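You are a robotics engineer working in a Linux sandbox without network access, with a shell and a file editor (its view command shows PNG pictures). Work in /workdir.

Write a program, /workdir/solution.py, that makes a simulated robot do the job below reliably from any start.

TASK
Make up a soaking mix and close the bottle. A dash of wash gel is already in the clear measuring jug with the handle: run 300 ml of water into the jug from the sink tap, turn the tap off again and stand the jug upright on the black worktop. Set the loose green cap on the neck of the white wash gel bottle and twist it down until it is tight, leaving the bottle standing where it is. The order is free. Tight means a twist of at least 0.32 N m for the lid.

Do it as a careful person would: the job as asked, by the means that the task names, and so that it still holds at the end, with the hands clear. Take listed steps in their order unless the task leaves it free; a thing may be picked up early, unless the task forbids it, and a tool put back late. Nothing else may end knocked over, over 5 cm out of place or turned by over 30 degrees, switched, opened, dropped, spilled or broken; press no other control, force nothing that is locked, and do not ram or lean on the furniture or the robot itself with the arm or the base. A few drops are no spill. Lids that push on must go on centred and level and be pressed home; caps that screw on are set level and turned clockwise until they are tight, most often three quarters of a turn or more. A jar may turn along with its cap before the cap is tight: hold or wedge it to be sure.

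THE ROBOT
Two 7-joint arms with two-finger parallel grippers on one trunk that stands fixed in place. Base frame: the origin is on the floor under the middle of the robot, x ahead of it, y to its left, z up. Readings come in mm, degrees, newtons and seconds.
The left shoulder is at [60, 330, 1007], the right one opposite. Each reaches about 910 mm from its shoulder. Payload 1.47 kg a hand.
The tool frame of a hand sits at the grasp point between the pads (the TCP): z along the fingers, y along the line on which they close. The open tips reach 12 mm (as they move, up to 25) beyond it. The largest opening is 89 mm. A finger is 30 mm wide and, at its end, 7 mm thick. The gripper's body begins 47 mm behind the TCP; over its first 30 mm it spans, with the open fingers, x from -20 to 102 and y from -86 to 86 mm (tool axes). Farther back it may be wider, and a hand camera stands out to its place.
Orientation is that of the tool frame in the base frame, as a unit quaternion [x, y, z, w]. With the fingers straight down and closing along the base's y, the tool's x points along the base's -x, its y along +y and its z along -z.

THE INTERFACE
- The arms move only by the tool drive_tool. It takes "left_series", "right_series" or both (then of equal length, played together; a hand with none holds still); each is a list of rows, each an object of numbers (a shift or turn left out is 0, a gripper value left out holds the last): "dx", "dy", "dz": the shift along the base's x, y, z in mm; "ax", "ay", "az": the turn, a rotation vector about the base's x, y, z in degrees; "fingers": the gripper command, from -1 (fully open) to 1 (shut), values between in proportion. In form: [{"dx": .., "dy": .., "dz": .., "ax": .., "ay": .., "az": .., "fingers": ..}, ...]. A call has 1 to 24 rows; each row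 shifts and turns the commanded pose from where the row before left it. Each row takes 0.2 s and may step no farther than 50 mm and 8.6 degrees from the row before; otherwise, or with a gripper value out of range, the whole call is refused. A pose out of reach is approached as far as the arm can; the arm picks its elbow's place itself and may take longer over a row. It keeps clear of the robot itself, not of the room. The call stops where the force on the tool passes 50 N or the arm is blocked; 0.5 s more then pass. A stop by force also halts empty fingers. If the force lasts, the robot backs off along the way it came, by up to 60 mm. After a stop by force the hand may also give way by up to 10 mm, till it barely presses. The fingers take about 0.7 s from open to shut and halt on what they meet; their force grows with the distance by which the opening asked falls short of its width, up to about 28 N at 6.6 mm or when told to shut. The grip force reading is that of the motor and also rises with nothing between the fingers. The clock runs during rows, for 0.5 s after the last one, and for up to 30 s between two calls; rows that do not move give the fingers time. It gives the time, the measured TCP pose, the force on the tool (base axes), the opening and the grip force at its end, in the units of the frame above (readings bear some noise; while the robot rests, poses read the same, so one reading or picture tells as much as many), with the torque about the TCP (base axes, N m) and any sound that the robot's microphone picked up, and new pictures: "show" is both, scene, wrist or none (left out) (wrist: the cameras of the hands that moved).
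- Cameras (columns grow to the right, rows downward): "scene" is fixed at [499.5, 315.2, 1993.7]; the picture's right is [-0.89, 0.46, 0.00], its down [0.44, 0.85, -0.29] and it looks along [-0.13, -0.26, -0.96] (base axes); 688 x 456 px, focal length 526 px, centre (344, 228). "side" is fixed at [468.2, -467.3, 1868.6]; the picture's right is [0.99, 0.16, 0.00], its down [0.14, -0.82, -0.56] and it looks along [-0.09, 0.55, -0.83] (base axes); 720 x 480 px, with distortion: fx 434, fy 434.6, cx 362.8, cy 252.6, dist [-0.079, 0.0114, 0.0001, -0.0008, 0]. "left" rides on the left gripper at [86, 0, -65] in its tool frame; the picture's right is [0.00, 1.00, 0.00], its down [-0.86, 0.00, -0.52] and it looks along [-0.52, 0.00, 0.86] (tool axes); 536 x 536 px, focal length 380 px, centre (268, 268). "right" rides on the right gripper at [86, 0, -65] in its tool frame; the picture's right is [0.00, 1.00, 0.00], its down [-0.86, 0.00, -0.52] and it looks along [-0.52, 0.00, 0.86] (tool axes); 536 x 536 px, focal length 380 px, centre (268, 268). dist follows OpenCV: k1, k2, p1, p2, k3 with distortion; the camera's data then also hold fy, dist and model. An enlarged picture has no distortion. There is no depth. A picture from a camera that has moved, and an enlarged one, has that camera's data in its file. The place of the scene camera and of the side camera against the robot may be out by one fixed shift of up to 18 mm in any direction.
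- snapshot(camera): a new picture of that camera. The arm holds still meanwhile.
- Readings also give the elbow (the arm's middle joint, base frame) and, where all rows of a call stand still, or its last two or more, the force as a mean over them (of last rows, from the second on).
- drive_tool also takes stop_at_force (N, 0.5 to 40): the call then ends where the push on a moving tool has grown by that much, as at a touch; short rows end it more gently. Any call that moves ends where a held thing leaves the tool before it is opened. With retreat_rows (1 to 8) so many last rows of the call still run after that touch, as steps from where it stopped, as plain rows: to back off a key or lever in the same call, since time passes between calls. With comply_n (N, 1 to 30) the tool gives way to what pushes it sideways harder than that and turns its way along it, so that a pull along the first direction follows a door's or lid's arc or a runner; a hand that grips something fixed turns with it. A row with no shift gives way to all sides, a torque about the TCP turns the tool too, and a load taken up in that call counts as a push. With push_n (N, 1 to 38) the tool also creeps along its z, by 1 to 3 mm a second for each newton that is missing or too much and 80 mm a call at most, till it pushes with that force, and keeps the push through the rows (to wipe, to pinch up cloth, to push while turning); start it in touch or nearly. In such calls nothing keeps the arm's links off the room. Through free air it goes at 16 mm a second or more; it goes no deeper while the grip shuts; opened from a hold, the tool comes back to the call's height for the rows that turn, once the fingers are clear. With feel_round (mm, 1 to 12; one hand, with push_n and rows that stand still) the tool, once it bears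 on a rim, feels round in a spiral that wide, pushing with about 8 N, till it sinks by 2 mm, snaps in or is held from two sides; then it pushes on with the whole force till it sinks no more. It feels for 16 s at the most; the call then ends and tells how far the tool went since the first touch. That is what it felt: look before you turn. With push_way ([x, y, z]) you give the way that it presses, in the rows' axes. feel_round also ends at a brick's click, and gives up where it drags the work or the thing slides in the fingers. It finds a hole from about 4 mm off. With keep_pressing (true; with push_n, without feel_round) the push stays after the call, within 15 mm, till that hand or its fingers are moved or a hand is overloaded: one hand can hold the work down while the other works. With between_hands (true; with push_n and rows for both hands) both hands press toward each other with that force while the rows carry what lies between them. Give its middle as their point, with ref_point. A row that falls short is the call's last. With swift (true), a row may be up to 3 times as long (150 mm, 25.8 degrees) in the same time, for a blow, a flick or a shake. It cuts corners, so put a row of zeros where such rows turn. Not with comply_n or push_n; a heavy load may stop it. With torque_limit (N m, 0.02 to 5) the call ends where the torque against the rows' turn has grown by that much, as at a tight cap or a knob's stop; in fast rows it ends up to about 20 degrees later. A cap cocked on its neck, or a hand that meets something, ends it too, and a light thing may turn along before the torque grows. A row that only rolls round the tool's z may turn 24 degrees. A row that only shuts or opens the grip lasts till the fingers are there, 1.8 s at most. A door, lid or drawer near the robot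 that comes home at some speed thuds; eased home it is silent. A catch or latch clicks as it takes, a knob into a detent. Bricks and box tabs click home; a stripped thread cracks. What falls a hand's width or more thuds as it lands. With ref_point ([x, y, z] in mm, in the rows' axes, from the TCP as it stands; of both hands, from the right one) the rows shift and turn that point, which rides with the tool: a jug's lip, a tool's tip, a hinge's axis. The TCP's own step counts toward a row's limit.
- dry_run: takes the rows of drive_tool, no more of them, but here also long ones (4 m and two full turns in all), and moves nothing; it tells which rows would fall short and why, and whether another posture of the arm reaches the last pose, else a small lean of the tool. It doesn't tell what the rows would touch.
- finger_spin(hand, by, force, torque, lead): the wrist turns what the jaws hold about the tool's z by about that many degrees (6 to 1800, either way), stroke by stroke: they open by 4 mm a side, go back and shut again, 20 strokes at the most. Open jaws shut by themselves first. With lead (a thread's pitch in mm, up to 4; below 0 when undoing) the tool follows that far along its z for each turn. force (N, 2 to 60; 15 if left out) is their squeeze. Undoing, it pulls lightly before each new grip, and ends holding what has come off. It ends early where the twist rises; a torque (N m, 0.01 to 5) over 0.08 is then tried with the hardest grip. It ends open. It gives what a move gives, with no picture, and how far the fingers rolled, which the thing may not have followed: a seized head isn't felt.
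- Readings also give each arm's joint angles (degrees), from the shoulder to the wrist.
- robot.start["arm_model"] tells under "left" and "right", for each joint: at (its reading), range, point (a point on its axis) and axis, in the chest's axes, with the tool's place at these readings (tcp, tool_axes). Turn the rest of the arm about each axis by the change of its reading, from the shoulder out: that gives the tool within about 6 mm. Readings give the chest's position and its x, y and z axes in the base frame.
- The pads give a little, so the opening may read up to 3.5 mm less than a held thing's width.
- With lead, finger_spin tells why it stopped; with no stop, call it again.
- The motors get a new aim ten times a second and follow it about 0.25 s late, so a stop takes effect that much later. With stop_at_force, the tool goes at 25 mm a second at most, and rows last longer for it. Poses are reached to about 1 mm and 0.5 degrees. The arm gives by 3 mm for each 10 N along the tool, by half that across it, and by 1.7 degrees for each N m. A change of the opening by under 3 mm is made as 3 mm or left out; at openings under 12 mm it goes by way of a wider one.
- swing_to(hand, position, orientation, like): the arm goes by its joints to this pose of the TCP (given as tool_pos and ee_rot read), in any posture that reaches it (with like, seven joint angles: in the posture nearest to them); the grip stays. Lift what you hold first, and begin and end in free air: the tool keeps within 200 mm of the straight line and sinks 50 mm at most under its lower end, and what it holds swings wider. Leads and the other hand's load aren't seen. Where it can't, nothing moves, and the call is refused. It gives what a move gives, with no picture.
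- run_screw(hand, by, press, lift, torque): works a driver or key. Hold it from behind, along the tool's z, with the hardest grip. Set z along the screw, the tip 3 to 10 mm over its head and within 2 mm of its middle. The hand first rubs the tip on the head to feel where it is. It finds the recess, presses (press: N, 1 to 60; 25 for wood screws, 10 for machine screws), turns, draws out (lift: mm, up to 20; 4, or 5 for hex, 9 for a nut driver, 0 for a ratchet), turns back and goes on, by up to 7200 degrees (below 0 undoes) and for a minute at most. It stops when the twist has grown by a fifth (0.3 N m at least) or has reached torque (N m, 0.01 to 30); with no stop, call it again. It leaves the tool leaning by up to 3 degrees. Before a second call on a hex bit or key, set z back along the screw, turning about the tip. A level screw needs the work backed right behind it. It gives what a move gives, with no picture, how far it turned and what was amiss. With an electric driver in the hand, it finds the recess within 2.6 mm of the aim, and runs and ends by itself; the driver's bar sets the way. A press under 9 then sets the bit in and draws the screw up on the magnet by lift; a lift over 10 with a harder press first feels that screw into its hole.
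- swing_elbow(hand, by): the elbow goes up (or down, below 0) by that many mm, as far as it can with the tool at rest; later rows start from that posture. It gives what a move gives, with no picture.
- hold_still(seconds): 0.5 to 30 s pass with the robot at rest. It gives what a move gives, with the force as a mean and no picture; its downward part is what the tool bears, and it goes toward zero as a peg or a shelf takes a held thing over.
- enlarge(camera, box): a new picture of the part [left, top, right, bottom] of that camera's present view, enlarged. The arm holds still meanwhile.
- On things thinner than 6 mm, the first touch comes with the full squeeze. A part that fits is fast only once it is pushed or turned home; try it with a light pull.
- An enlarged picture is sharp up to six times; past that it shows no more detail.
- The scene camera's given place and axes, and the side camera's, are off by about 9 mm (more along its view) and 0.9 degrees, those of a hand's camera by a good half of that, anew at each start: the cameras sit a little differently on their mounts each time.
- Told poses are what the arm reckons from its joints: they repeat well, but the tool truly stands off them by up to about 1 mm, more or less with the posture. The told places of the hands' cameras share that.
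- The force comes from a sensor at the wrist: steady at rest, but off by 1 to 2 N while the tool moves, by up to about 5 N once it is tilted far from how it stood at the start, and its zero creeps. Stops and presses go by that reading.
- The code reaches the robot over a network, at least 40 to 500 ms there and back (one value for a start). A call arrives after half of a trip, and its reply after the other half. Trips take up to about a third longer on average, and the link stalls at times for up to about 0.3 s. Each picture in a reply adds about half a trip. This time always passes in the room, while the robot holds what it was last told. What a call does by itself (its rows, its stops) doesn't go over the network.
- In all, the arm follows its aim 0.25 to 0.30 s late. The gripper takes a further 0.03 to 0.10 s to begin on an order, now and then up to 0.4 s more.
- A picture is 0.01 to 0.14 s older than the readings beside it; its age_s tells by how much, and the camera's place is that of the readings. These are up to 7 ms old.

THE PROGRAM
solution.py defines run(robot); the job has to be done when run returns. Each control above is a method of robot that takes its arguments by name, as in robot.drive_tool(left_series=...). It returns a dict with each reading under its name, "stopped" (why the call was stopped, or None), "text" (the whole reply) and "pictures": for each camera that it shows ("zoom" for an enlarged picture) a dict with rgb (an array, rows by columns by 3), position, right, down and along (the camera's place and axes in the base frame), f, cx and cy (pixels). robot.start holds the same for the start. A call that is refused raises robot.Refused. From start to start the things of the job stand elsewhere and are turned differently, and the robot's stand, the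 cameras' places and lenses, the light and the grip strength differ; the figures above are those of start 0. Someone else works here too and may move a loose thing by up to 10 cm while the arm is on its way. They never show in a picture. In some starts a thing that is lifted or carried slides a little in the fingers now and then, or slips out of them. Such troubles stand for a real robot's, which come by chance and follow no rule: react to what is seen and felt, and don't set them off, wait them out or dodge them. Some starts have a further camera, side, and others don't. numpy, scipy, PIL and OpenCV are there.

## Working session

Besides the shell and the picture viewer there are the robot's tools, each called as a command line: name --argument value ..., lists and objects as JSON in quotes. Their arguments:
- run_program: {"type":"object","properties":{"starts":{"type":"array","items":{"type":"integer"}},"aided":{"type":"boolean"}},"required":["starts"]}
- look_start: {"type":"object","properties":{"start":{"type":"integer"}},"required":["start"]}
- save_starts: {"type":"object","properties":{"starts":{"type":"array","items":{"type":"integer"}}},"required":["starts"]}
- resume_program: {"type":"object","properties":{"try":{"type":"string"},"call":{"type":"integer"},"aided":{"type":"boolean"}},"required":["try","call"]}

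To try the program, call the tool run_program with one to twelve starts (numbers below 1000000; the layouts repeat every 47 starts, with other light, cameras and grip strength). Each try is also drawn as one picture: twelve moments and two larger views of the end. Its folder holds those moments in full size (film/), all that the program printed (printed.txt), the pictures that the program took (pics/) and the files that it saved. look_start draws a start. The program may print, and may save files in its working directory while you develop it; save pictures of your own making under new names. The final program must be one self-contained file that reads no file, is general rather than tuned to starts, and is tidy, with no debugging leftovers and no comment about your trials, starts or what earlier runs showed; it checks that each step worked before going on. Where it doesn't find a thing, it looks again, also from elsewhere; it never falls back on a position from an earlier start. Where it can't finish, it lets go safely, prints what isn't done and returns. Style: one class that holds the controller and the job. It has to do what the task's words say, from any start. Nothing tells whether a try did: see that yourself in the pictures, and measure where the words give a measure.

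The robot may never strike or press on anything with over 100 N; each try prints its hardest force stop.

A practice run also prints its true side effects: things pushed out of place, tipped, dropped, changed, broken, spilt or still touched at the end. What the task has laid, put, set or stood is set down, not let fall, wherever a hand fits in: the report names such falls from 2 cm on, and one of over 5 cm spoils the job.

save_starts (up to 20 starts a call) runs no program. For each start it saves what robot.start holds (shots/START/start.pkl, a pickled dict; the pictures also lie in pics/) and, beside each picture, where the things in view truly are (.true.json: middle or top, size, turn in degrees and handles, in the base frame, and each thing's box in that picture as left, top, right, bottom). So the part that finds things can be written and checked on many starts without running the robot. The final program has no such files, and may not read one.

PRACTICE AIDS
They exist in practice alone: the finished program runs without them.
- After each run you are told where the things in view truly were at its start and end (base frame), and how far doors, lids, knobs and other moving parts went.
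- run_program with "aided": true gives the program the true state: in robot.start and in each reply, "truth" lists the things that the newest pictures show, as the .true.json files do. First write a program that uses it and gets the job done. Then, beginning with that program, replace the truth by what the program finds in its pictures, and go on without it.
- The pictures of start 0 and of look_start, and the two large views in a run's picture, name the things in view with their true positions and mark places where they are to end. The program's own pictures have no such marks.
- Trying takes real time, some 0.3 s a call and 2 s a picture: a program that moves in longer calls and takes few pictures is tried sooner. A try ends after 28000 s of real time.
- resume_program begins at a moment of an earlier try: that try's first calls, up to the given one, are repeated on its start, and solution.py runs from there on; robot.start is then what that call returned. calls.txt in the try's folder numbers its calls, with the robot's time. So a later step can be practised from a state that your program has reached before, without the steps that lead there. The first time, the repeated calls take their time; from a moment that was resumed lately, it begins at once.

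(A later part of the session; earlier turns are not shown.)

```bash
cd /workdir && cat src/b_see.py
```

```text
# ---- Seeing. An outline is an array of points with their tangents, running anticlockwise as the camera sees it.
# A mark is an outline with the layer of the picture that shows it, and how it shows there.

def circle(radius, height, n=48):
    angles = np.arange(n) * 360 / n
    return np.c_[heading(angles) * radius + UP * height, heading(angles + 90)]


def segments(ends, spacing):
    parts = []
    for start, end in np.array(ends, float):
        points = np.linspace(start, end, int(np.linalg.norm(end - start) / spacing) + 2)
        parts.append(np.c_[points, np.broadcast_to(unit(end - start), points.shape)])
    return np.concatenate(parts)


def rectangle(front, back, right, left, height, corner):
    """The straight parts of a level rectangle with round corners."""
    corners = np.array([(front, right, height), (back, right, height), (back, left, height), (front, left, height)])
    sides = zip(corners, np.roll(corners, -1, 0))
    return segments([(a + corner * unit(b - a), b - corner * unit(b - a)) for a, b in sides], 30)


def moved(outline, pose):
    return np.c_[outline[:, :3] @ pose[1].T + pose[0], outline[:, 3:] @ pose[1].T]


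def bright_line(inside, middle, outside):
    return middle - np.maximum(inside, outside)


def more_inside(inside, _, outside):
    return inside - outside


def less_inside(inside, _, outside):
    return outside - inside


def develop(rgb):
    """The layers of a picture: its brightness, its greenness, and the level of light that both are judged by."""
    rgb = cv2.GaussianBlur(np.float32(rgb), (0, 0), 0.6)
    grey = rgb.mean(2)
    red, green, blue = np.moveaxis(rgb / np.median((rgb + 1) / (grey[..., None] + 1), (0, 1)), 2, 0)
    return dict(grey=grey, green=green - (red + blue) / 2, level=cv2.GaussianBlur(grey, (0, 0), 3) + 15)


def sample(view, layer, points):
    """A layer's values where a two-dimensional array of points appears in the view; NaN outside the picture."""
    x, y, depth = np.moveaxis(np.float32((points - view["eye"]) @ view["axes"]), -1, 0)
    scale = np.where(depth > 1, view["f"] / np.maximum(depth, 1), np.float32(1e4))
    return cv2.remap(view[layer], x * scale + (view["cx"] - 0.5), y * scale + (view["cy"] - 0.5), cv2.INTER_LINEAR,
                     borderMode=cv2.BORDER_CONSTANT, borderValue=np.nan)


def find_edges(view, outline, layer, shows, reach):
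    """For each point of an outline: the way across it, the size of a pixel there, and how many pixels off and how
    clear (0 to 1) the best edge within reach is."""
    points, tangents = outline[:, :3], outline[:, 3:]
    rays = points - view["eye"]
    across, pixel = unit(np.cross(rays, tangents)), rays @ view["axes"][:, 2] / view["f"]
    width = int(6 + 5 / pixel.mean()) if shows is bright_line else 5
    offsets = np.arange(-4 * reach - width, 4 * reach + width + 1) / 4
    grid = points[:, None] + np.einsum("n,m,nk->nmk", pixel, offsets, across)
    along = (tangents * pixel[:, None])[:, None]
    profiles = np.mean([sample(view, layer, grid + k * along) for k in (-1.5, 0, 1.5)], 0)
    response = np.nan_to_num(shows(profiles[:, :-2 * width], profiles[:, width:-width], profiles[:, 2 * width:]))
    level = np.nan_to_num(sample(view, "level", points[:, None])[:, 0], nan=np.inf)
    best = response.argmax(1)
    clear = np.tanh(np.maximum(response.max(1), 0) / level * 6) * (best > 0) * (best < 8 * reach)
    return across, pixel, offsets[width:-width][best], clear


def align(view, marks, pose, freedom, reaches):
    """Fits marks, given in a frame at `pose`, to the view. The frame may shift along and turn about its own axes by
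    about `freedom`. Returns its pose and the share of the marks that is seen there."""
    spread, change, fitted = np.r_[freedom, 0.7], np.zeros(7), pose
    for reach in reaches:
        rows, misses, clears = [], [], []
        for outline, layer, shows in marks:
            across, pixel, miss, clear = find_edges(view, moved(outline, fitted), layer, shows, reach)
            across = across @ fitted[1] / pixel[:, None]
            rows.append(np.c_[across, np.radians(np.cross(outline[:, :3], across)), np.ones(len(pixel))])
            misses.append(miss)
            clears.append(clear)
        rows, clears = np.concatenate(rows), np.concatenate(clears)
        misses = np.concatenate(misses) + rows[:, :6] @ change[:6]
        for tolerance in np.geomspace(reach, 0.3 + reach / 8, 6):
            weights = clears / (1 + ((misses - rows @ change) / tolerance) ** 2) ** 2
            weighted = (rows * spread).T * weights / (0.3 + tolerance)
            change = spread * np.linalg.solve(weighted @ (rows * spread) + np.eye(7), weighted @ misses)
        fitted = pose[0] + pose[1] @ change[:3], pose[1] @ turn(change[3:6])
    return fitted, np.mean(clears * (np.abs(misses - rows @ change) < 1.5))


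def marks_of(name, eye=None):
    """How a thing shows from above, in its own frame. Given the eye's place there, only the most exact marks."""
    if name == TAP:
        return [(rectangle(*BASIN, SINK_TOP, 45), "grey", less_inside),
                (rectangle(*SINK, SINK_TOP, 20), "grey", more_inside)]
    if name == JUG:
        return [(circle(JUG_RADIUS + 1, JUG_TOP - 1), "grey", bright_line)]
    if name == CUP:
        return [(circle(CUP_RADIUS, CUP_TOP - 1), "grey", bright_line)]
    if name == BOTTLE:
        mouth = circle(MOUTH_RADIUS, NECK_TOP), "grey", less_inside
        if eye is None:
            return [mouth, (circle(COLLAR_RADIUS, COLLAR_TOP), "green", bright_line)]
        return [mouth, (circle(NECK_RADIUS, NECK_TOP), "grey", bright_line)]
    top = WORKTOP + CAP_HEIGHT if name == CAP else CAPPED_TOP
    outline = circle(CAP_RADIUS - 0.5, top)
    if eye is not None:
        outline[np.sum((eye - outline[:, :3])[:, :2] * outline[:, :2], 1) > 0, 2] -= CAP_HEIGHT - 0.5
    return [(outline, "green", more_inside)]


def search(view, marks, centre, reach, step):
    """The place within reach of a centre where these level marks show best, and how well (0 to 1)."""
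    size, scores = 2 * int(reach / step) + 1, []
    for outline, layer, shows in marks:
        outline = outline[::max(len(outline) // 24, 1)]
        outward = np.cross(outline[:, 3:], UP)[:, :2] * 2.2
        cells = np.rint([outline[:, :2] / step + k * outward for k in (-1, 0, 1)]).astype(int)
        margin = np.abs(cells).max()
        line = (np.arange(size + 2 * margin) - size // 2 - margin) * step
        grid = np.stack(np.broadcast_arrays(centre[0] + line[:, None], centre[1] + line, outline[0, 2]), -1)
        plan, gain = sample(view, layer, grid), 5 / sample(view, "level", grid)
        score = np.zeros((size, size), np.float32)
        for three in np.moveaxis(cells + margin, 1, 0):
            windows = [np.s_[i:i + size, j:j + size] for i, j in three]
            score += np.fmin(np.fmax(shows(*(plan[w] for w in windows)) * gain[windows[1]], 0), 1)
        scores.append(score / len(outline))
    score = cv2.GaussianBlur(np.prod(scores, 0) ** (1 / len(scores)), (3, 3), 0.6)
    best = np.unravel_index(score.argmax(), score.shape)
    return centre[:2] + (np.array(best) - size // 2) * step, float(score[best])


def locate(view, name, near=None):
    """The place of a standing thing in this view, anywhere or near a place, and the share of it that is seen."""
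    marks, along = marks_of(name), view["axes"][:, 2]
    drop = view["eye"][2] - marks[0][0][0, 2]
    centre, reach = (view["eye"] - along * drop / along[2], 0.75 * drop) if near is None else (near, 40)
    spot, score = search(view, marks, centre, reach, max(drop / 230, 0.8))
    spot = np.r_[spot, 0.0]
    (spot, axes), share = align(view, marks_of(name, view["eye"] - spot), pose_of(spot),
                                (4, 4, 0, 0, 0, 2 * (name == TAP)), (8, 5, 3))
    return np.r_[spot[:2], azimuth(axes[:, 0])], min(share, 2.5 * score)


def handle_azimuth(views, place):
    """The side of the jug on which its handle shows as a bright bar."""
    angles, score = np.arange(0, 360, 2.0), 0.0
    bar = segments([rod[:2] for rod in JUG_HANDLE], 7)[1:]
    outlines = np.array([moved(bar, pose_of((*place[:2], angle))) for angle in angles])
    for view in views:
        points = outlines[..., :3]
        across = unit(np.cross(points - view["eye"], outlines[..., 3:])) * 11
        response = bright_line(*(sample(view, "grey", points + k * across) for k in (-1, 0, 1)))
        score += np.nansum(np.tanh(2 * response / sample(view, "level", points)), 1)
    return angles[np.argmax(score + np.roll(score, 1) + np.roll(score, -1))]
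```

```bash
cd /workdir && cat src/c_ctrl.py
```

```text
class SoakingMix:
    """The controller of both arms, and the job. A step that goes wrong raises RuntimeError."""

    def __init__(self, robot):
        self.robot = robot
        self.state = robot.start
        chest, chest_axes = np.array(self.state["chest position"]), np.array(self.state["chest axes"])
        self.arms = {hand: dict(at=np.array(m["at"]), limits=np.array(m["range"]).T,
                                points=chest + np.array(m["point"]) @ chest_axes,
                                axes=unit(np.array(m["axis"]) @ chest_axes),
                                tcp=chest + np.array(m["tcp"]) @ chest_axes,
                                tool=(np.array(m["tool_axes"]) @ chest_axes).T)
                     for hand, m in robot.start["arm_model"].items()}
        self.mounts = {}        # of each hand's camera: its pose in the tool frame
        self.places = {}        # of each standing thing: x, y and its turn
        self.ways_out = {}      # of each hand that is at a thing: the opening and the shift (tool axes) that free it
        self.held = None        # what the left hand carries: its name, where it stood, and the pose that took it
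        self.water = 0.0
        self.tare = 0.0         # the weight, in ml of water, that the left hand would bear with no water in the jug
        self.level_bias = 0.0   # how much too high the levels are seen in the held jug
        self.tap_is_shut = True
        self.may_hold_bottle = True
        self.cap_is_on = False
        self.cap_turn = 0.0     # how far the fingers have turned the cap since it was set on
        self.tightness = 0.0

    # ---- Readings and plain moves

    def reading(self, hand, name):
        return np.array(self.state[f"{hand}_{name}"], float)

    def pose(self, hand):
        return self.reading(hand, "tool_pos"), Rotation.from_quat(self.reading(hand, "ee_rot")).as_matrix()

    def posture(self, hand):
        return self.pose(hand), self.reading(hand, "joint angles")

    def gap(self, hand):
        return float(self.reading(hand, "finger_gap"))

    def rest(self, seconds=0.5):
        self.state = self.robot.hold_still(seconds=seconds)

    @staticmethod
    def row(shift=(0, 0, 0), rotation=(0, 0, 0)):
        return dict(zip(("dx", "dy", "dz", "ax", "ay", "az"), map(float, (*shift, *rotation))))

    def drive(self, hand, rows, **options):
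        """Plays rows of any number. Returns why they were stopped, or None."""
        for first in range(0, len(rows), 24):
            self.state = self.robot.drive_tool(**{f"{hand}_series": rows[first:first + 24]}, **options)
            if self.state["stopped"]:
                break
        return self.state["stopped"]

    def follow(self, hand, poses, **options):
        """Goes through these poses. Returns why it was stopped, or None."""
        poses = [self.pose(hand)] + list(poses)
        rows = [self.row(p1 - p0, turn_between(a0, a1)) for (p0, a0), (p1, a1) in zip(poses, poses[1:])]
        return self.drive(hand, rows, **options)

    def move(self, hand, pose, step=15.0, **options):
        """Goes straight to a pose. Returns why it was stopped, or None."""
        return self.follow(hand, glide(self.pose(hand), pose, step=step), **options)

    def settle(self, hand, pose, within):
        """Trims the tool's place. Each move lands with some scatter, so only a part of the miss is taken up."""
        for _ in range(5):
            miss = pose[0] - self.pose(hand)[0]
            if np.linalg.norm(miss) < within:
                return
            self.drive(hand, [self.row(miss - unit(miss) * min(np.linalg.norm(miss) / 2, 0.6))])

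    def reach_for(self, hand, pose, what):
        """Takes the open fingers straight to a pose at a thing, feeling for anything in the way."""
        start = self.pose(hand)[0]
        stopped = self.move(hand, pose, 5.0, stop_at_force=6.0)
        self.note_way_out(hand, self.gap(hand), start - self.pose(hand)[0])
        if stopped or np.linalg.norm(self.pose(hand)[0] - pose[0]) > 5:
            raise RuntimeError(f"the {hand} hand did not get to the {what}")
        self.settle(hand, pose, 1.0)

    def grasp(self, hand, what, narrowest, widest):
        self.set_fingers(hand, 0)
        if not narrowest < self.gap(hand) < widest:
            raise RuntimeError(f"the fingers did not close on the {what}")

    def note_way_out(self, hand, gap, shift):
        self.ways_out[hand] = gap, shift @ self.pose(hand)[1]

    def withdraw(self, hand):
        """Opens a hand that is at a thing, and draws it out."""
        if hand in self.ways_out:
            gap, shift = self.ways_out.pop(hand)
            self.set_fingers(hand, gap)
            self.move(hand, shifted(self.pose(hand), self.pose(hand)[1] @ shift))

    def swivel(self, hand, centre, rotation, step, **options):
        """Turns the tool about a point, in one call. Returns why it was stopped, or None."""
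        n = min(24, int(np.linalg.norm(rotation) / step) + 1)
        return self.drive(hand, [self.row(rotation=rotation / n)] * n,
                          ref_point=(centre - self.pose(hand)[0]).tolist(), **options)

    def set_fingers(self, hand, gap):
        self.drive(hand, [dict(fingers=float(np.clip(1 - 2 * gap / OPEN, -1, 1)))])

    # ---- Kinematics and planning

    def forward(self, hand, joints):
        """The tool's place and axes, and each joint's point and axis, at these joint angles."""
        arm = self.arms[hand]
        rotation, shift, points, axes = np.eye(3), np.zeros(3), [], []
        for point, axis, angle in zip(arm["points"], arm["axes"], joints - arm["at"]):
            points.append(rotation @ point + shift)
            axes.append(rotation @ axis)
            rotation = rotation @ turn(axis * angle)
            shift = points[-1] - rotation @ point
        return rotation @ arm["tcp"] + shift, rotation @ arm["tool"], np.array(points), np.array(axes)

    def inverse(self, hand, pose, joints, bend):
        """Joint angles close to these that reach the pose with a bent elbow and clear of the stops, or None."""
        low, high = self.arms[hand]["limits"] + [[8], [-8]]
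        low[3] = bend
        low, high, start = np.minimum(low, joints), np.maximum(high, joints), joints
        for _ in range(15):
            place, tool, points, axes = self.forward(hand, joints)
            miss = np.r_[(pose[0] - place) / 300, cv2.Rodrigues(pose[1] @ tool.T)[0].ravel()]
            if np.abs(miss).max() < 2e-3:
                return joints if np.abs(joints - start).max() < 35 else None
            jacobian = np.r_[np.cross(axes, place - points).T / 300, axes.T]
            step = np.degrees(jacobian.T @ np.linalg.solve(jacobian @ jacobian.T + 5e-4 * np.eye(6), miss))
            joints = np.clip(joints + step * min(1, 20 / np.abs(step).max()), low, high)
        return None

    def shoulder(self, hand):
        return self.arms[hand]["points"][1]

    def body(self, hand, pose, joints, balls):
        """The balls of the hand at this pose in the base frame, with balls along the forearm if joints are given."""
        balls = np.c_[pose[0] + balls[:, :3] @ pose[1].T, balls[:, 3]]
        if joints is None:
            return balls
        _, _, points, axes = self.forward(hand, joints)
        along, sideways = unit(axes[4] * (axes[4] @ (points[3] - points[4]))), axes[5] if hand == LEFT else -axes[5]
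        return np.r_[balls, np.c_[points[4] + FOREARM[:, :2] @ (along, sideways), FOREARM[:, 2]], [(*points[3], 60)]]

    def clearance(self, hand, balls, skip=()):
        """The least distance from these balls to the room, the other arm and the things not named in `skip`."""
        points, other = balls[:, :3], LEFT if hand == RIGHT else RIGHT
        rods = [(b[:3], b[:3], b[3]) for b in self.body(other, *self.posture(other), hand_balls(self.gap(other)))]
        rods += [(self.shoulder(h) - 300 * UP, self.shoulder(h), 75) for h in (LEFT, RIGHT)]
        gaps, before_worktop = [], 0
        drums = {JUG: [(JUG_RADIUS + 2, JUG_TOP)], CUP: [(CUP_RADIUS, CUP_TOP)],
                 CAP: [(CAP_RADIUS, WORKTOP + CAP_HEIGHT)],
                 BOTTLE: [(BOTTLE_RADIUS, BOTTLE_SHOULDER + 15), (CAP_RADIUS + 3, NECK_TOP + 6)]}
        drums = [(self.places[name], *size) for name in drums if name in self.places and name not in skip
                 for size in drums[name]]
        for name, shape in ((JUG, JUG_HANDLE), (TAP, TAP_RODS)):
            if name in self.places:
                rods += [(*placed((a, b), self.places[name]), radius) for a, b, radius in shape]
        if TAP in self.places:
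            x, y, z = ((points - placed((0, 0, 0), self.places[TAP])) @ turn(UP * self.places[TAP][2])).T
            gaps += [BACK_WALL - x, y - SIDE_WALL, np.maximum(SHELF_FRONT - x, SHELF_BOTTOM - z)]
            drums.append((placed(SOAP_DISH, self.places[TAP]), SOAP_RADIUS, SOAP_DISH[2]))
            before_worktop = np.maximum(WORKTOP_FRONT - x, 0)
        if WORKTOP not in skip:
            gaps.append(np.hypot(before_worktop, np.maximum(points[:, 2] - WORKTOP, 0)))
        for place, radius, top in drums:
            beside = np.linalg.norm(points[:, :2] - place[:2], axis=1) - radius
            gaps.append(np.hypot(np.maximum(beside, 0), np.maximum(points[:, 2] - top, 0)))
        starts, ends, radii = map(np.array, zip(*rods))
        offsets, spans = points[:, None] - starts, ends - starts
        along = np.clip(np.sum(offsets * spans, 2) / np.maximum(np.sum(spans ** 2, 1), 1), 0, 1)
        gaps.append(np.min(np.linalg.norm(offsets - along[..., None] * spans, axis=2) - radii, 1))
        return np.min(np.min(gaps, 0) - balls[:, 3])

    def trace(self, hand, posture, poses, balls, skip=(), bend=PLANNED_BEND):
        """The posture at the end of these poses and the clearance along them; None and -inf if out of reach."""
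        joints, bodies = posture[1], []
        for pose in poses:
            joints = self.inverse(hand, pose, joints, bend)
            if joints is None:
                return None, -np.inf
            bodies.append(self.body(hand, pose, joints, balls))
        return (poses[-1], joints), self.clearance(hand, np.concatenate(bodies), skip)

    def straight(self, hand, posture, goal, balls, skip=()):
        """The posture after a straight move, or None if that move is not free."""
        if posture is None:
            return None
        end, room = self.trace(hand, posture, glide(posture[0], goal, step=20.0), balls, skip)
        return end if room > 6 else None

    def within_reach(self, hand, pose):
        """The pose, drawn toward the shoulder as far as it takes to keep the elbow bent."""
        arm = backed(pose, WRIST_BEHIND)[0] - self.shoulder(hand)
        x, y, z = arm @ pose[1]
        return shifted(pose, -unit(arm) * max(np.hypot(np.hypot(x, y) - WRIST_BESIDE, z) - WRIST_REACH, 0))

    def route(self, hand, posture, goal, balls, detours=DETOURS, bend=PLANNED_BEND):
        """The poses of a free way to the goal, direct or over the things, and the posture there; or two Nones."""
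        best = None, None
        if posture is None or self.clearance(hand, self.body(hand, goal, None, balls)) < 0:
            return best
        ends = min(self.clearance(hand, self.body(hand, *end, balls)) for end in (posture, (goal, None)))
        most_room = min(6, ends - 2)
        for long_way, height in itertools.product((False, True), detours):
            start, end = [shifted(pose, UP * max(height - pose[0][2], 0)) for pose in (posture[0], goal)]
            poses = glide(start, end, long_way)
            if height:
                poses = glide(posture[0], start) + poses + glide(end, goal)
                poses = thinned([posture[0]] + [self.within_reach(hand, pose) for pose in poses] + [goal])
            there, room = self.trace(hand, posture, poses, balls, bend=bend)
            if room > most_room:
                best, most_room = (poses, there), room
            if most_room > min(35, ends - 2) and best[0]:
                break
        return best

    def travel(self, hand, goal, detours=DETOURS):
        """Takes the hand, with what it carries, along a free way to the goal. If it is stopped, it goes back."""
        balls = np.r_[hand_balls(self.gap(hand)), self.load()] if hand == LEFT else hand_balls(self.gap(hand))
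        poses = (self.route(hand, self.posture(hand), goal, balls, detours)[0]
                 or self.route(hand, self.posture(hand), goal, balls, detours, LEAST_BEND)[0])
        if poses is None:
            raise RuntimeError(f"the {hand} hand finds no free way")
        back = poses[::-1] + [self.pose(hand)]
        stopped = self.follow(hand, poses)
        if stopped or np.linalg.norm(self.pose(hand)[0] - goal[0]) > 10:
            nearest = np.argmin([rows_apart(self.pose(hand), pose) for pose in back])
            self.follow(hand, thinned([self.pose(hand)] + back[nearest:]))
            raise RuntimeError(f"the {hand} hand did not arrive: {stopped}")
```

```bash
cd /workdir && cat src/d_see.py
```

```text
    # ---- Looking

    def picture(self, hand):
        """A picture from the resting hand's camera, with the tool's pose."""
        self.rest()
        return self.robot.snapshot(camera=hand)["pictures"][hand], self.pose(hand)

    def view(self, hand, picture, pose):
        eye, axes = self.mounts[hand]
        return dict(picture, **develop(picture["rgb"]), eye=pose[0] + pose[1] @ eye, axes=pose[1] @ axes)

    def calibrate(self, hand, pictures):
        """Finds how a camera sits on its hand from the outline of the open fingers in the mean of its pictures."""
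        picture, (place, tool) = pictures[-1]
        eye = (np.array(picture["position"]) - place) @ tool
        axes = tool.T @ np.array([picture[axis] for axis in ("right", "down", "along")]).T
        view = dict(picture, **develop(np.mean([p["rgb"] for p, _ in pictures], 0)), eye=eye, axes=axes)
        outline = segments(np.r_[FINGER_EDGES[:, ::-1], FINGER_EDGES * (1, -1, 1)] - eye, 1.0)
        (origin, rotation), share = align(view, [(outline, "grey", less_inside)], (eye, np.eye(3)),
                                          (5, 5, 5, 0.6, 0.6, 0.6), (45, 30, 15, 6, 3, 3))
        if share < 0.45:
            raise RuntimeError(f"the {hand} camera does not show the fingers")
        self.mounts[hand] = eye + rotation.T @ (eye - origin), rotation.T @ axes

    def look_round(self, hand, viewpoints):
        """The views from these viewpoints. The first round of a hand also calibrates its camera."""
        pictures = []
        if hand not in self.mounts:
            self.set_fingers(hand, OPEN)
            pictures.append(self.picture(hand))
        for viewpoint in viewpoints:
            self.travel(hand, looking(*viewpoint), DETOURS[1:] + DETOURS[:1])
            pictures.append(self.picture(hand))
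        if hand not in self.mounts:
            self.calibrate(hand, pictures)
        return [self.view(hand, *picture) for picture in pictures[-len(viewpoints):]]

    def find_sink(self):
        """Finds the sink unit, and with it the tap, from two views that agree."""
        found = []
        for viewpoints in SINK_VIEWS:
            found += [locate(view, TAP) for view in self.look_round(RIGHT, viewpoints)]
            for a, b in itertools.combinations([place for place, share in found if share > 0.3], 2):
                if np.linalg.norm(a - b) < 10:
                    self.places[TAP] = (a + b) / 2
                    return
        raise RuntimeError("the sink is not to be seen")

    def survey(self, *needed):
        """Finds the loose things on the worktop anew, and whether the cap is on the bottle."""
        sightings = {name: [] for name in (JUG, CUP, CAP, BOTTLE, CAPPED)}
        for viewpoints in WORKTOP_VIEWS:
            for view, name in itertools.product(self.look_round(LEFT, viewpoints), sightings):
                place, share = locate(view, name)
                if share > 0.6:
                    sightings[name].append((share, place, view))
            best = {name: max(seen, key=lambda sighting: sighting[0], default=(0, None))
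                    for name, seen in sightings.items()}
            self.cap_is_on = best[CAPPED][0] > best[BOTTLE][0] and not self.held
            if self.cap_is_on:
                best[BOTTLE] = best[CAPPED]
            standing = {JUG, CUP, BOTTLE} if self.cap_is_on or self.held else {JUG, CUP, BOTTLE, CAP}
            places = {name: best[name][1] for name in standing if best[name][0]}
            missing = standing - set(places)
            if not missing:
                break
        if JUG in places:
            places[JUG][2] = handle_azimuth([view for _, _, view in sightings[JUG]], places[JUG])
        self.places = {TAP: self.places[TAP], **places}
        for name in missing.intersection(needed):
            raise RuntimeError(f"the {name} is not to be seen")

    def confirm(self, name, within=12.0):
        """Measures a thing's place from close by with the left camera. Returns the view."""
        view, known = self.view(LEFT, *self.picture(LEFT)), self.places[name]
        place, share = locate(view, CAPPED if name == BOTTLE and self.cap_is_on else name, known)
        if share < 0.4 or np.linalg.norm(place[:2] - known[:2]) > within:
            raise RuntimeError(f"the {name} is no longer where it was seen")
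        self.places[name] = np.r_[place[:2], known[2]]
        return view

    def held_pose(self, height):
        """The pose of the held thing's own point at this height, if it still sits in the fingers as it was taken."""
        _, place, grip = self.held
        tcp, axes = self.pose(LEFT)
        rotation = axes @ grip[1].T
        return tcp + rotation @ (placed((0, 0, height), place) - grip[0]), rotation @ turn(UP * azimuth(grip[1][:, 0]))

    def jug_slide(self):
        """How far the rim of the held jug is seen to have moved in the fingers."""
        if self.gap(LEFT) < 2:
            raise RuntimeError("the jug has slipped from the fingers")
        view, expected = self.view(LEFT, *self.picture(LEFT)), self.held_pose(JUG_TOP - 1)
        marks = [(circle(JUG_RADIUS + 1, 0, 96), "grey", bright_line)]
        (centre, _), share = align(view, marks, expected, (2, 1, 5, 1, 2, 0), (40, 25, 12, 6))
        return np.linalg.norm(centre - expected[0]) if share > 0.08 else np.inf

    def surface_rise(self, view, level):
        """How far above this level the surface in the held jug is seen; 0 if it does not show."""
        centre, radius = self.held_pose(level)[0], surface_radius(level)
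        marks = [(circle(radius, 0, 120), "grey", less_inside)]
        (seen, _), share = align(view, marks, (centre, np.eye(3)), (5, 5, 15, 0, 0, 0), (20, 10, 4, 3))
        ray_slope = radius / (view["eye"][2] - seen[2])
        return (seen[2] - centre[2]) * ray_slope / (ray_slope + JUG_SLOPE) if share > 0.45 else 0.0

    def cap_in_hand(self, view, sag):
        """The centre of the held cap's underside in the tool frame; `sag` is how far it was felt to have sunk."""
        foot, axes = shifted(self.held_pose(WORKTOP), -sag * UP)
        outline = marks_of(CAP, (view["eye"] - foot) @ axes + UP * WORKTOP)[0][0] - np.r_[UP * WORKTOP, 0, 0, 0]
        marks = [(outline[np.abs(outline[:, 1]) < 16.5], "green", more_inside)]
        (seen, _), share = align(view, marks, (foot, axes), (3, 1, 0.5, 0, 1, 0), (25, 12, 5, 3))
        if share < 0.3 or np.linalg.norm(seen - foot) > 6:
            self.set_down()
            raise RuntimeError("the cap has moved in the fingers")
        return (seen - self.pose(LEFT)[0]) @ self.pose(LEFT)[1]

    # ---- Taking up and setting down, with the left hand

    def take_up(self, name, grip, narrowest, widest):
        self.reach_for(LEFT, grip, name)
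        self.grasp(LEFT, name, narrowest, widest)
        self.held = name, self.places.pop(name), self.pose(LEFT)
        del self.ways_out[LEFT]

    def load(self):
        """The balls that cover what the left hand holds, in its tool frame."""
        return jug_balls(*self.held[1:]) if self.held and self.held[0] == JUG else np.zeros((0, 4))

    @staticmethod
    def carried(place, grip, goal, twist):
        """The pose in which a hand that took a thing from `place` by `grip` has it turned, and its frame at `goal`."""
        origin = pose_of(place)[0]
        return shifted(swivelled(grip, origin, UP * twist), goal - origin)

    def plan_stand(self, release):
        """A free place for the held thing, off the ways to the bottle, and the pose that stands it there."""
        _, place, grip = self.held
        loaded, stands = np.r_[hand_balls(self.gap(LEFT)), self.load()], []
        others = [self.places[name][:2] for name in (JUG, BOTTLE, CAP, CUP) if name in self.places]
        if BOTTLE in self.places:
            others += list(np.linspace(self.places[BOTTLE][:2], self.shoulder(RIGHT)[:2], 12))
        for spot in placed(STANDS, self.places[TAP]):
            room = min([np.linalg.norm(spot[:2] - other) for other in others], default=np.inf)
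            stands.append((np.linalg.norm((spot - self.pose(LEFT)[0])[:2]) / 10 - min(room, 170), tuple(spot)))
        for (_, spot), aside in itertools.product(sorted(stands)[:60], (0, -40, 40)):
            twist = azimuth(spot - self.shoulder(LEFT)) + aside - azimuth(grip[1][:, 0])
            down = self.carried(place, grip, np.array(spot), twist)
            above = self.route(LEFT, self.posture(LEFT), shifted(down, CARRY_HEIGHT * UP), loaded)[1]
            there = self.straight(LEFT, above, down, loaded, [WORKTOP])
            if self.straight(LEFT, there, shifted(down, 65 * UP), hand_balls(release), [WORKTOP]):
                return np.r_[spot[:2], place[2] + twist], down
        raise RuntimeError(f"there is no free place for the {self.held[0]}")

    def set_down(self):
        """Stands what the left hand holds on a free part of the worktop."""
        if self.gap(LEFT) < 2:
            self.held = None
            return
        release = self.gap(LEFT) + 22
        place, down = self.plan_stand(release)
        self.travel(LEFT, shifted(down, CARRY_HEIGHT * UP))
        if not self.move(LEFT, shifted(down, -14 * UP), 2.0, stop_at_force=3.0):
            raise RuntimeError(f"the {self.held[0]} was not felt to meet the worktop")
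        self.places[self.held[0]], self.held = place, None
        self.note_way_out(LEFT, release, 65 * UP)
        self.withdraw(LEFT)
```

```bash
cd /workdir && cat src/e_jug.py
```

```text
    # ---- The water

    def at_sink(self, point):
        return placed(point, self.places[TAP])

    def rim_grip(self, side, facing, tilt):
        """The pose that pinches the jug's rim at the azimuth `side`, square to its sloping wall."""
        rim = placed((0, 0, JUG_TOP - 10), self.places[JUG]) + heading(side) * (JUG_RADIUS - 3)
        return rim - heading(facing) * 2, turn(heading(side + 90) * np.degrees(JUG_SLOPE)) @ leaning(facing, tilt)

    def under_spout(self, place, grip, side, facing, twist):
        """The poses that hold the jug, turned by `twist`, in front of the spout and under it."""
        goal = np.r_[self.at_sink(SPOUT)[:2], CARRY_HEIGHT] - 14 * heading(facing + twist) + 5 * heading(side + twist)
        under = self.carried(place, grip, goal, twist)
        return shifted(under, -110 * heading(facing + twist)), under

    def plan_jug(self):
        """Side, facing and tilt of a grip on the jug, and the turn with which it can be held under the spout."""
        place, fingers, grips = self.places[JUG], hand_balls(33), []
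        to_spout = azimuth(self.at_sink(SPOUT) - self.shoulder(LEFT))
        for facing, way, tilt in itertools.product(to_spout + np.arange(-180, 180, 12), (-90, 90), (40, 50)):
            grip = self.rim_grip(facing + way, facing, tilt)
            room = self.clearance(LEFT, self.body(LEFT, grip, None, fingers), [JUG])
            if room > 10:
                cost = abs(facing - to_spout) / 10 + (way > 0) * 8 + (tilt - 40) / 2 - min(room, 30)
                grips.append((cost, facing + way, facing, tilt))
        for _, side, facing, tilt in sorted(grips):
            grip = self.rim_grip(side, facing, tilt)
            _, above = self.route(LEFT, self.posture(LEFT), shifted(grip, 65 * UP), fingers)
            lifted = self.straight(LEFT, self.straight(LEFT, above, grip, fingers, [JUG]),
                                   shifted(grip, CARRY_HEIGHT * UP), fingers, [JUG])
            loaded = np.r_[hand_balls(9), jug_balls(place, grip)]
            for twist in to_spout - facing + np.array([0, -15, 15, -30]):
                before, under = self.under_spout(place, grip, side, facing, twist)
                del self.places[JUG]
                there = self.straight(LEFT, self.route(LEFT, lifted, before, loaded)[1], under, loaded)
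                self.places[JUG] = place
                if there:
                    return side, facing, tilt, twist
        raise RuntimeError("no grip on the jug takes it to the spout")

    def lever_grip(self):
        """The pose of the right hand with one finger above the shut lever and one below it."""
        return self.at_sink(LEVER_GRIP), turn(UP * self.places[TAP][2]) @ LEVER_GRIP_AXES

    def lift_lever(self, angle):
        return self.swivel(RIGHT, self.at_sink(LEVER_PIVOT), heading(self.places[TAP][2] + 90) * angle, 5.0)

    def gauge(self, zeroing=False):
        """Follows the amount of water by the weight that the left hand bears, and corrects it by the level that its
        camera sees. Zeroing sets both measures to the amount that is known. Returns the time and the amount."""
        view = self.view(LEFT, *self.picture(LEFT))
        if self.gap(LEFT) < 2:
            raise RuntimeError("the jug has slipped from the fingers")
        weight = -self.reading(LEFT, "mean force")[2] / WATER_WEIGHT
        if zeroing:
            self.level_bias = self.surface_rise(view, level_of(self.water))
        else:
            level = level_of(weight - self.tare)
            self.water = water_at(level + self.surface_rise(view, level + self.level_bias))
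        self.tare = weight - self.water
        return self.state["time"], self.water

    def pour(self):
        """Opens the tap to a gentle flow while water is missing, and shuts it just in time."""
        wanted, lift, flow, gauged = np.clip((WATER - self.water) / 8, 2, 12), 0.0, 0.0, []
        try:
            while lift or self.water < WATER - WATER_TOLERANCE:
                if not lift or len(gauged) > 2 and flow < 0.6 * wanted and WATER - self.water > 5 * wanted:
                    change = (wanted - max(flow, 0)) / 2.5 + (0 if lift else 3.5)
                    lift, gauged = lift + change, []
                    if self.lift_lever(change) or lift > 22:
                        raise RuntimeError("no water gets into the jug")
                gauged.append(self.gauge())
                if len(gauged) > 1:
                    flow = np.polyfit(*np.transpose(gauged[-6:]), 1)[0]
                    cycle = gauged[-1][0] - gauged[-2][0]
                    left = (WATER - self.water) / max(flow, 0.3) - 0.6 * cycle - 0.3
                    if left < cycle + 0.3 or len(gauged) > 60:
                        time.sleep(np.clip(left, 0, 4))
                        return
        finally:
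            self.lift_lever(-lift - 4)

    def run_water(self):
        """Works the tap till the jug in the left hand holds the amount and gains no more."""
        self.gauge(zeroing=True)
        for _ in range(4):
            self.grasp(RIGHT, "lever", 24, 46)
            self.pour()
            self.withdraw(RIGHT)
            _, earlier = self.gauge()
            self.rest(2.0)
            self.tap_is_shut = self.gauge()[1] - earlier < 4
            if self.tap_is_shut and self.water > WATER - WATER_TOLERANCE:
                return
            self.reach_for(RIGHT, self.lever_grip(), "lever")
        raise RuntimeError("the tap does not give the amount")

    def fill_jug(self):
        """Holds the jug under the spout with the left hand while the right one works the tap, then stands it down."""
        if self.held:
            self.set_down()
        self.survey(JUG)
        if self.tap_is_shut and self.water > WATER - WATER_TOLERANCE:
            return
        self.set_fingers(RIGHT, 62)
        self.travel(RIGHT, backed(self.lever_grip(), 70))
        self.reach_for(RIGHT, self.lever_grip(), "lever")
        side, facing, tilt, twist = self.plan_jug()
        self.set_fingers(LEFT, 33)
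        self.travel(LEFT, shifted(self.rim_grip(side, facing, tilt), 65 * UP))
        self.confirm(JUG)
        self.take_up(JUG, self.rim_grip(side, facing, tilt), 3, 16)
        before, under = self.under_spout(*self.held[1:], side, facing, twist)
        self.move(LEFT, shifted(self.pose(LEFT), CARRY_HEIGHT * UP))
        self.check_jug_held()
        self.travel(LEFT, before)
        self.check_jug_held()
        try:
            self.move(LEFT, under)
            self.run_water()
        finally:
            self.withdraw(RIGHT)
            self.move(LEFT, before)
        self.set_down()
        self.confirm(JUG, 35.0)

    def check_jug_held(self):
        if self.jug_slide() > 7:
            raise RuntimeError("the jug has moved in the fingers")
```

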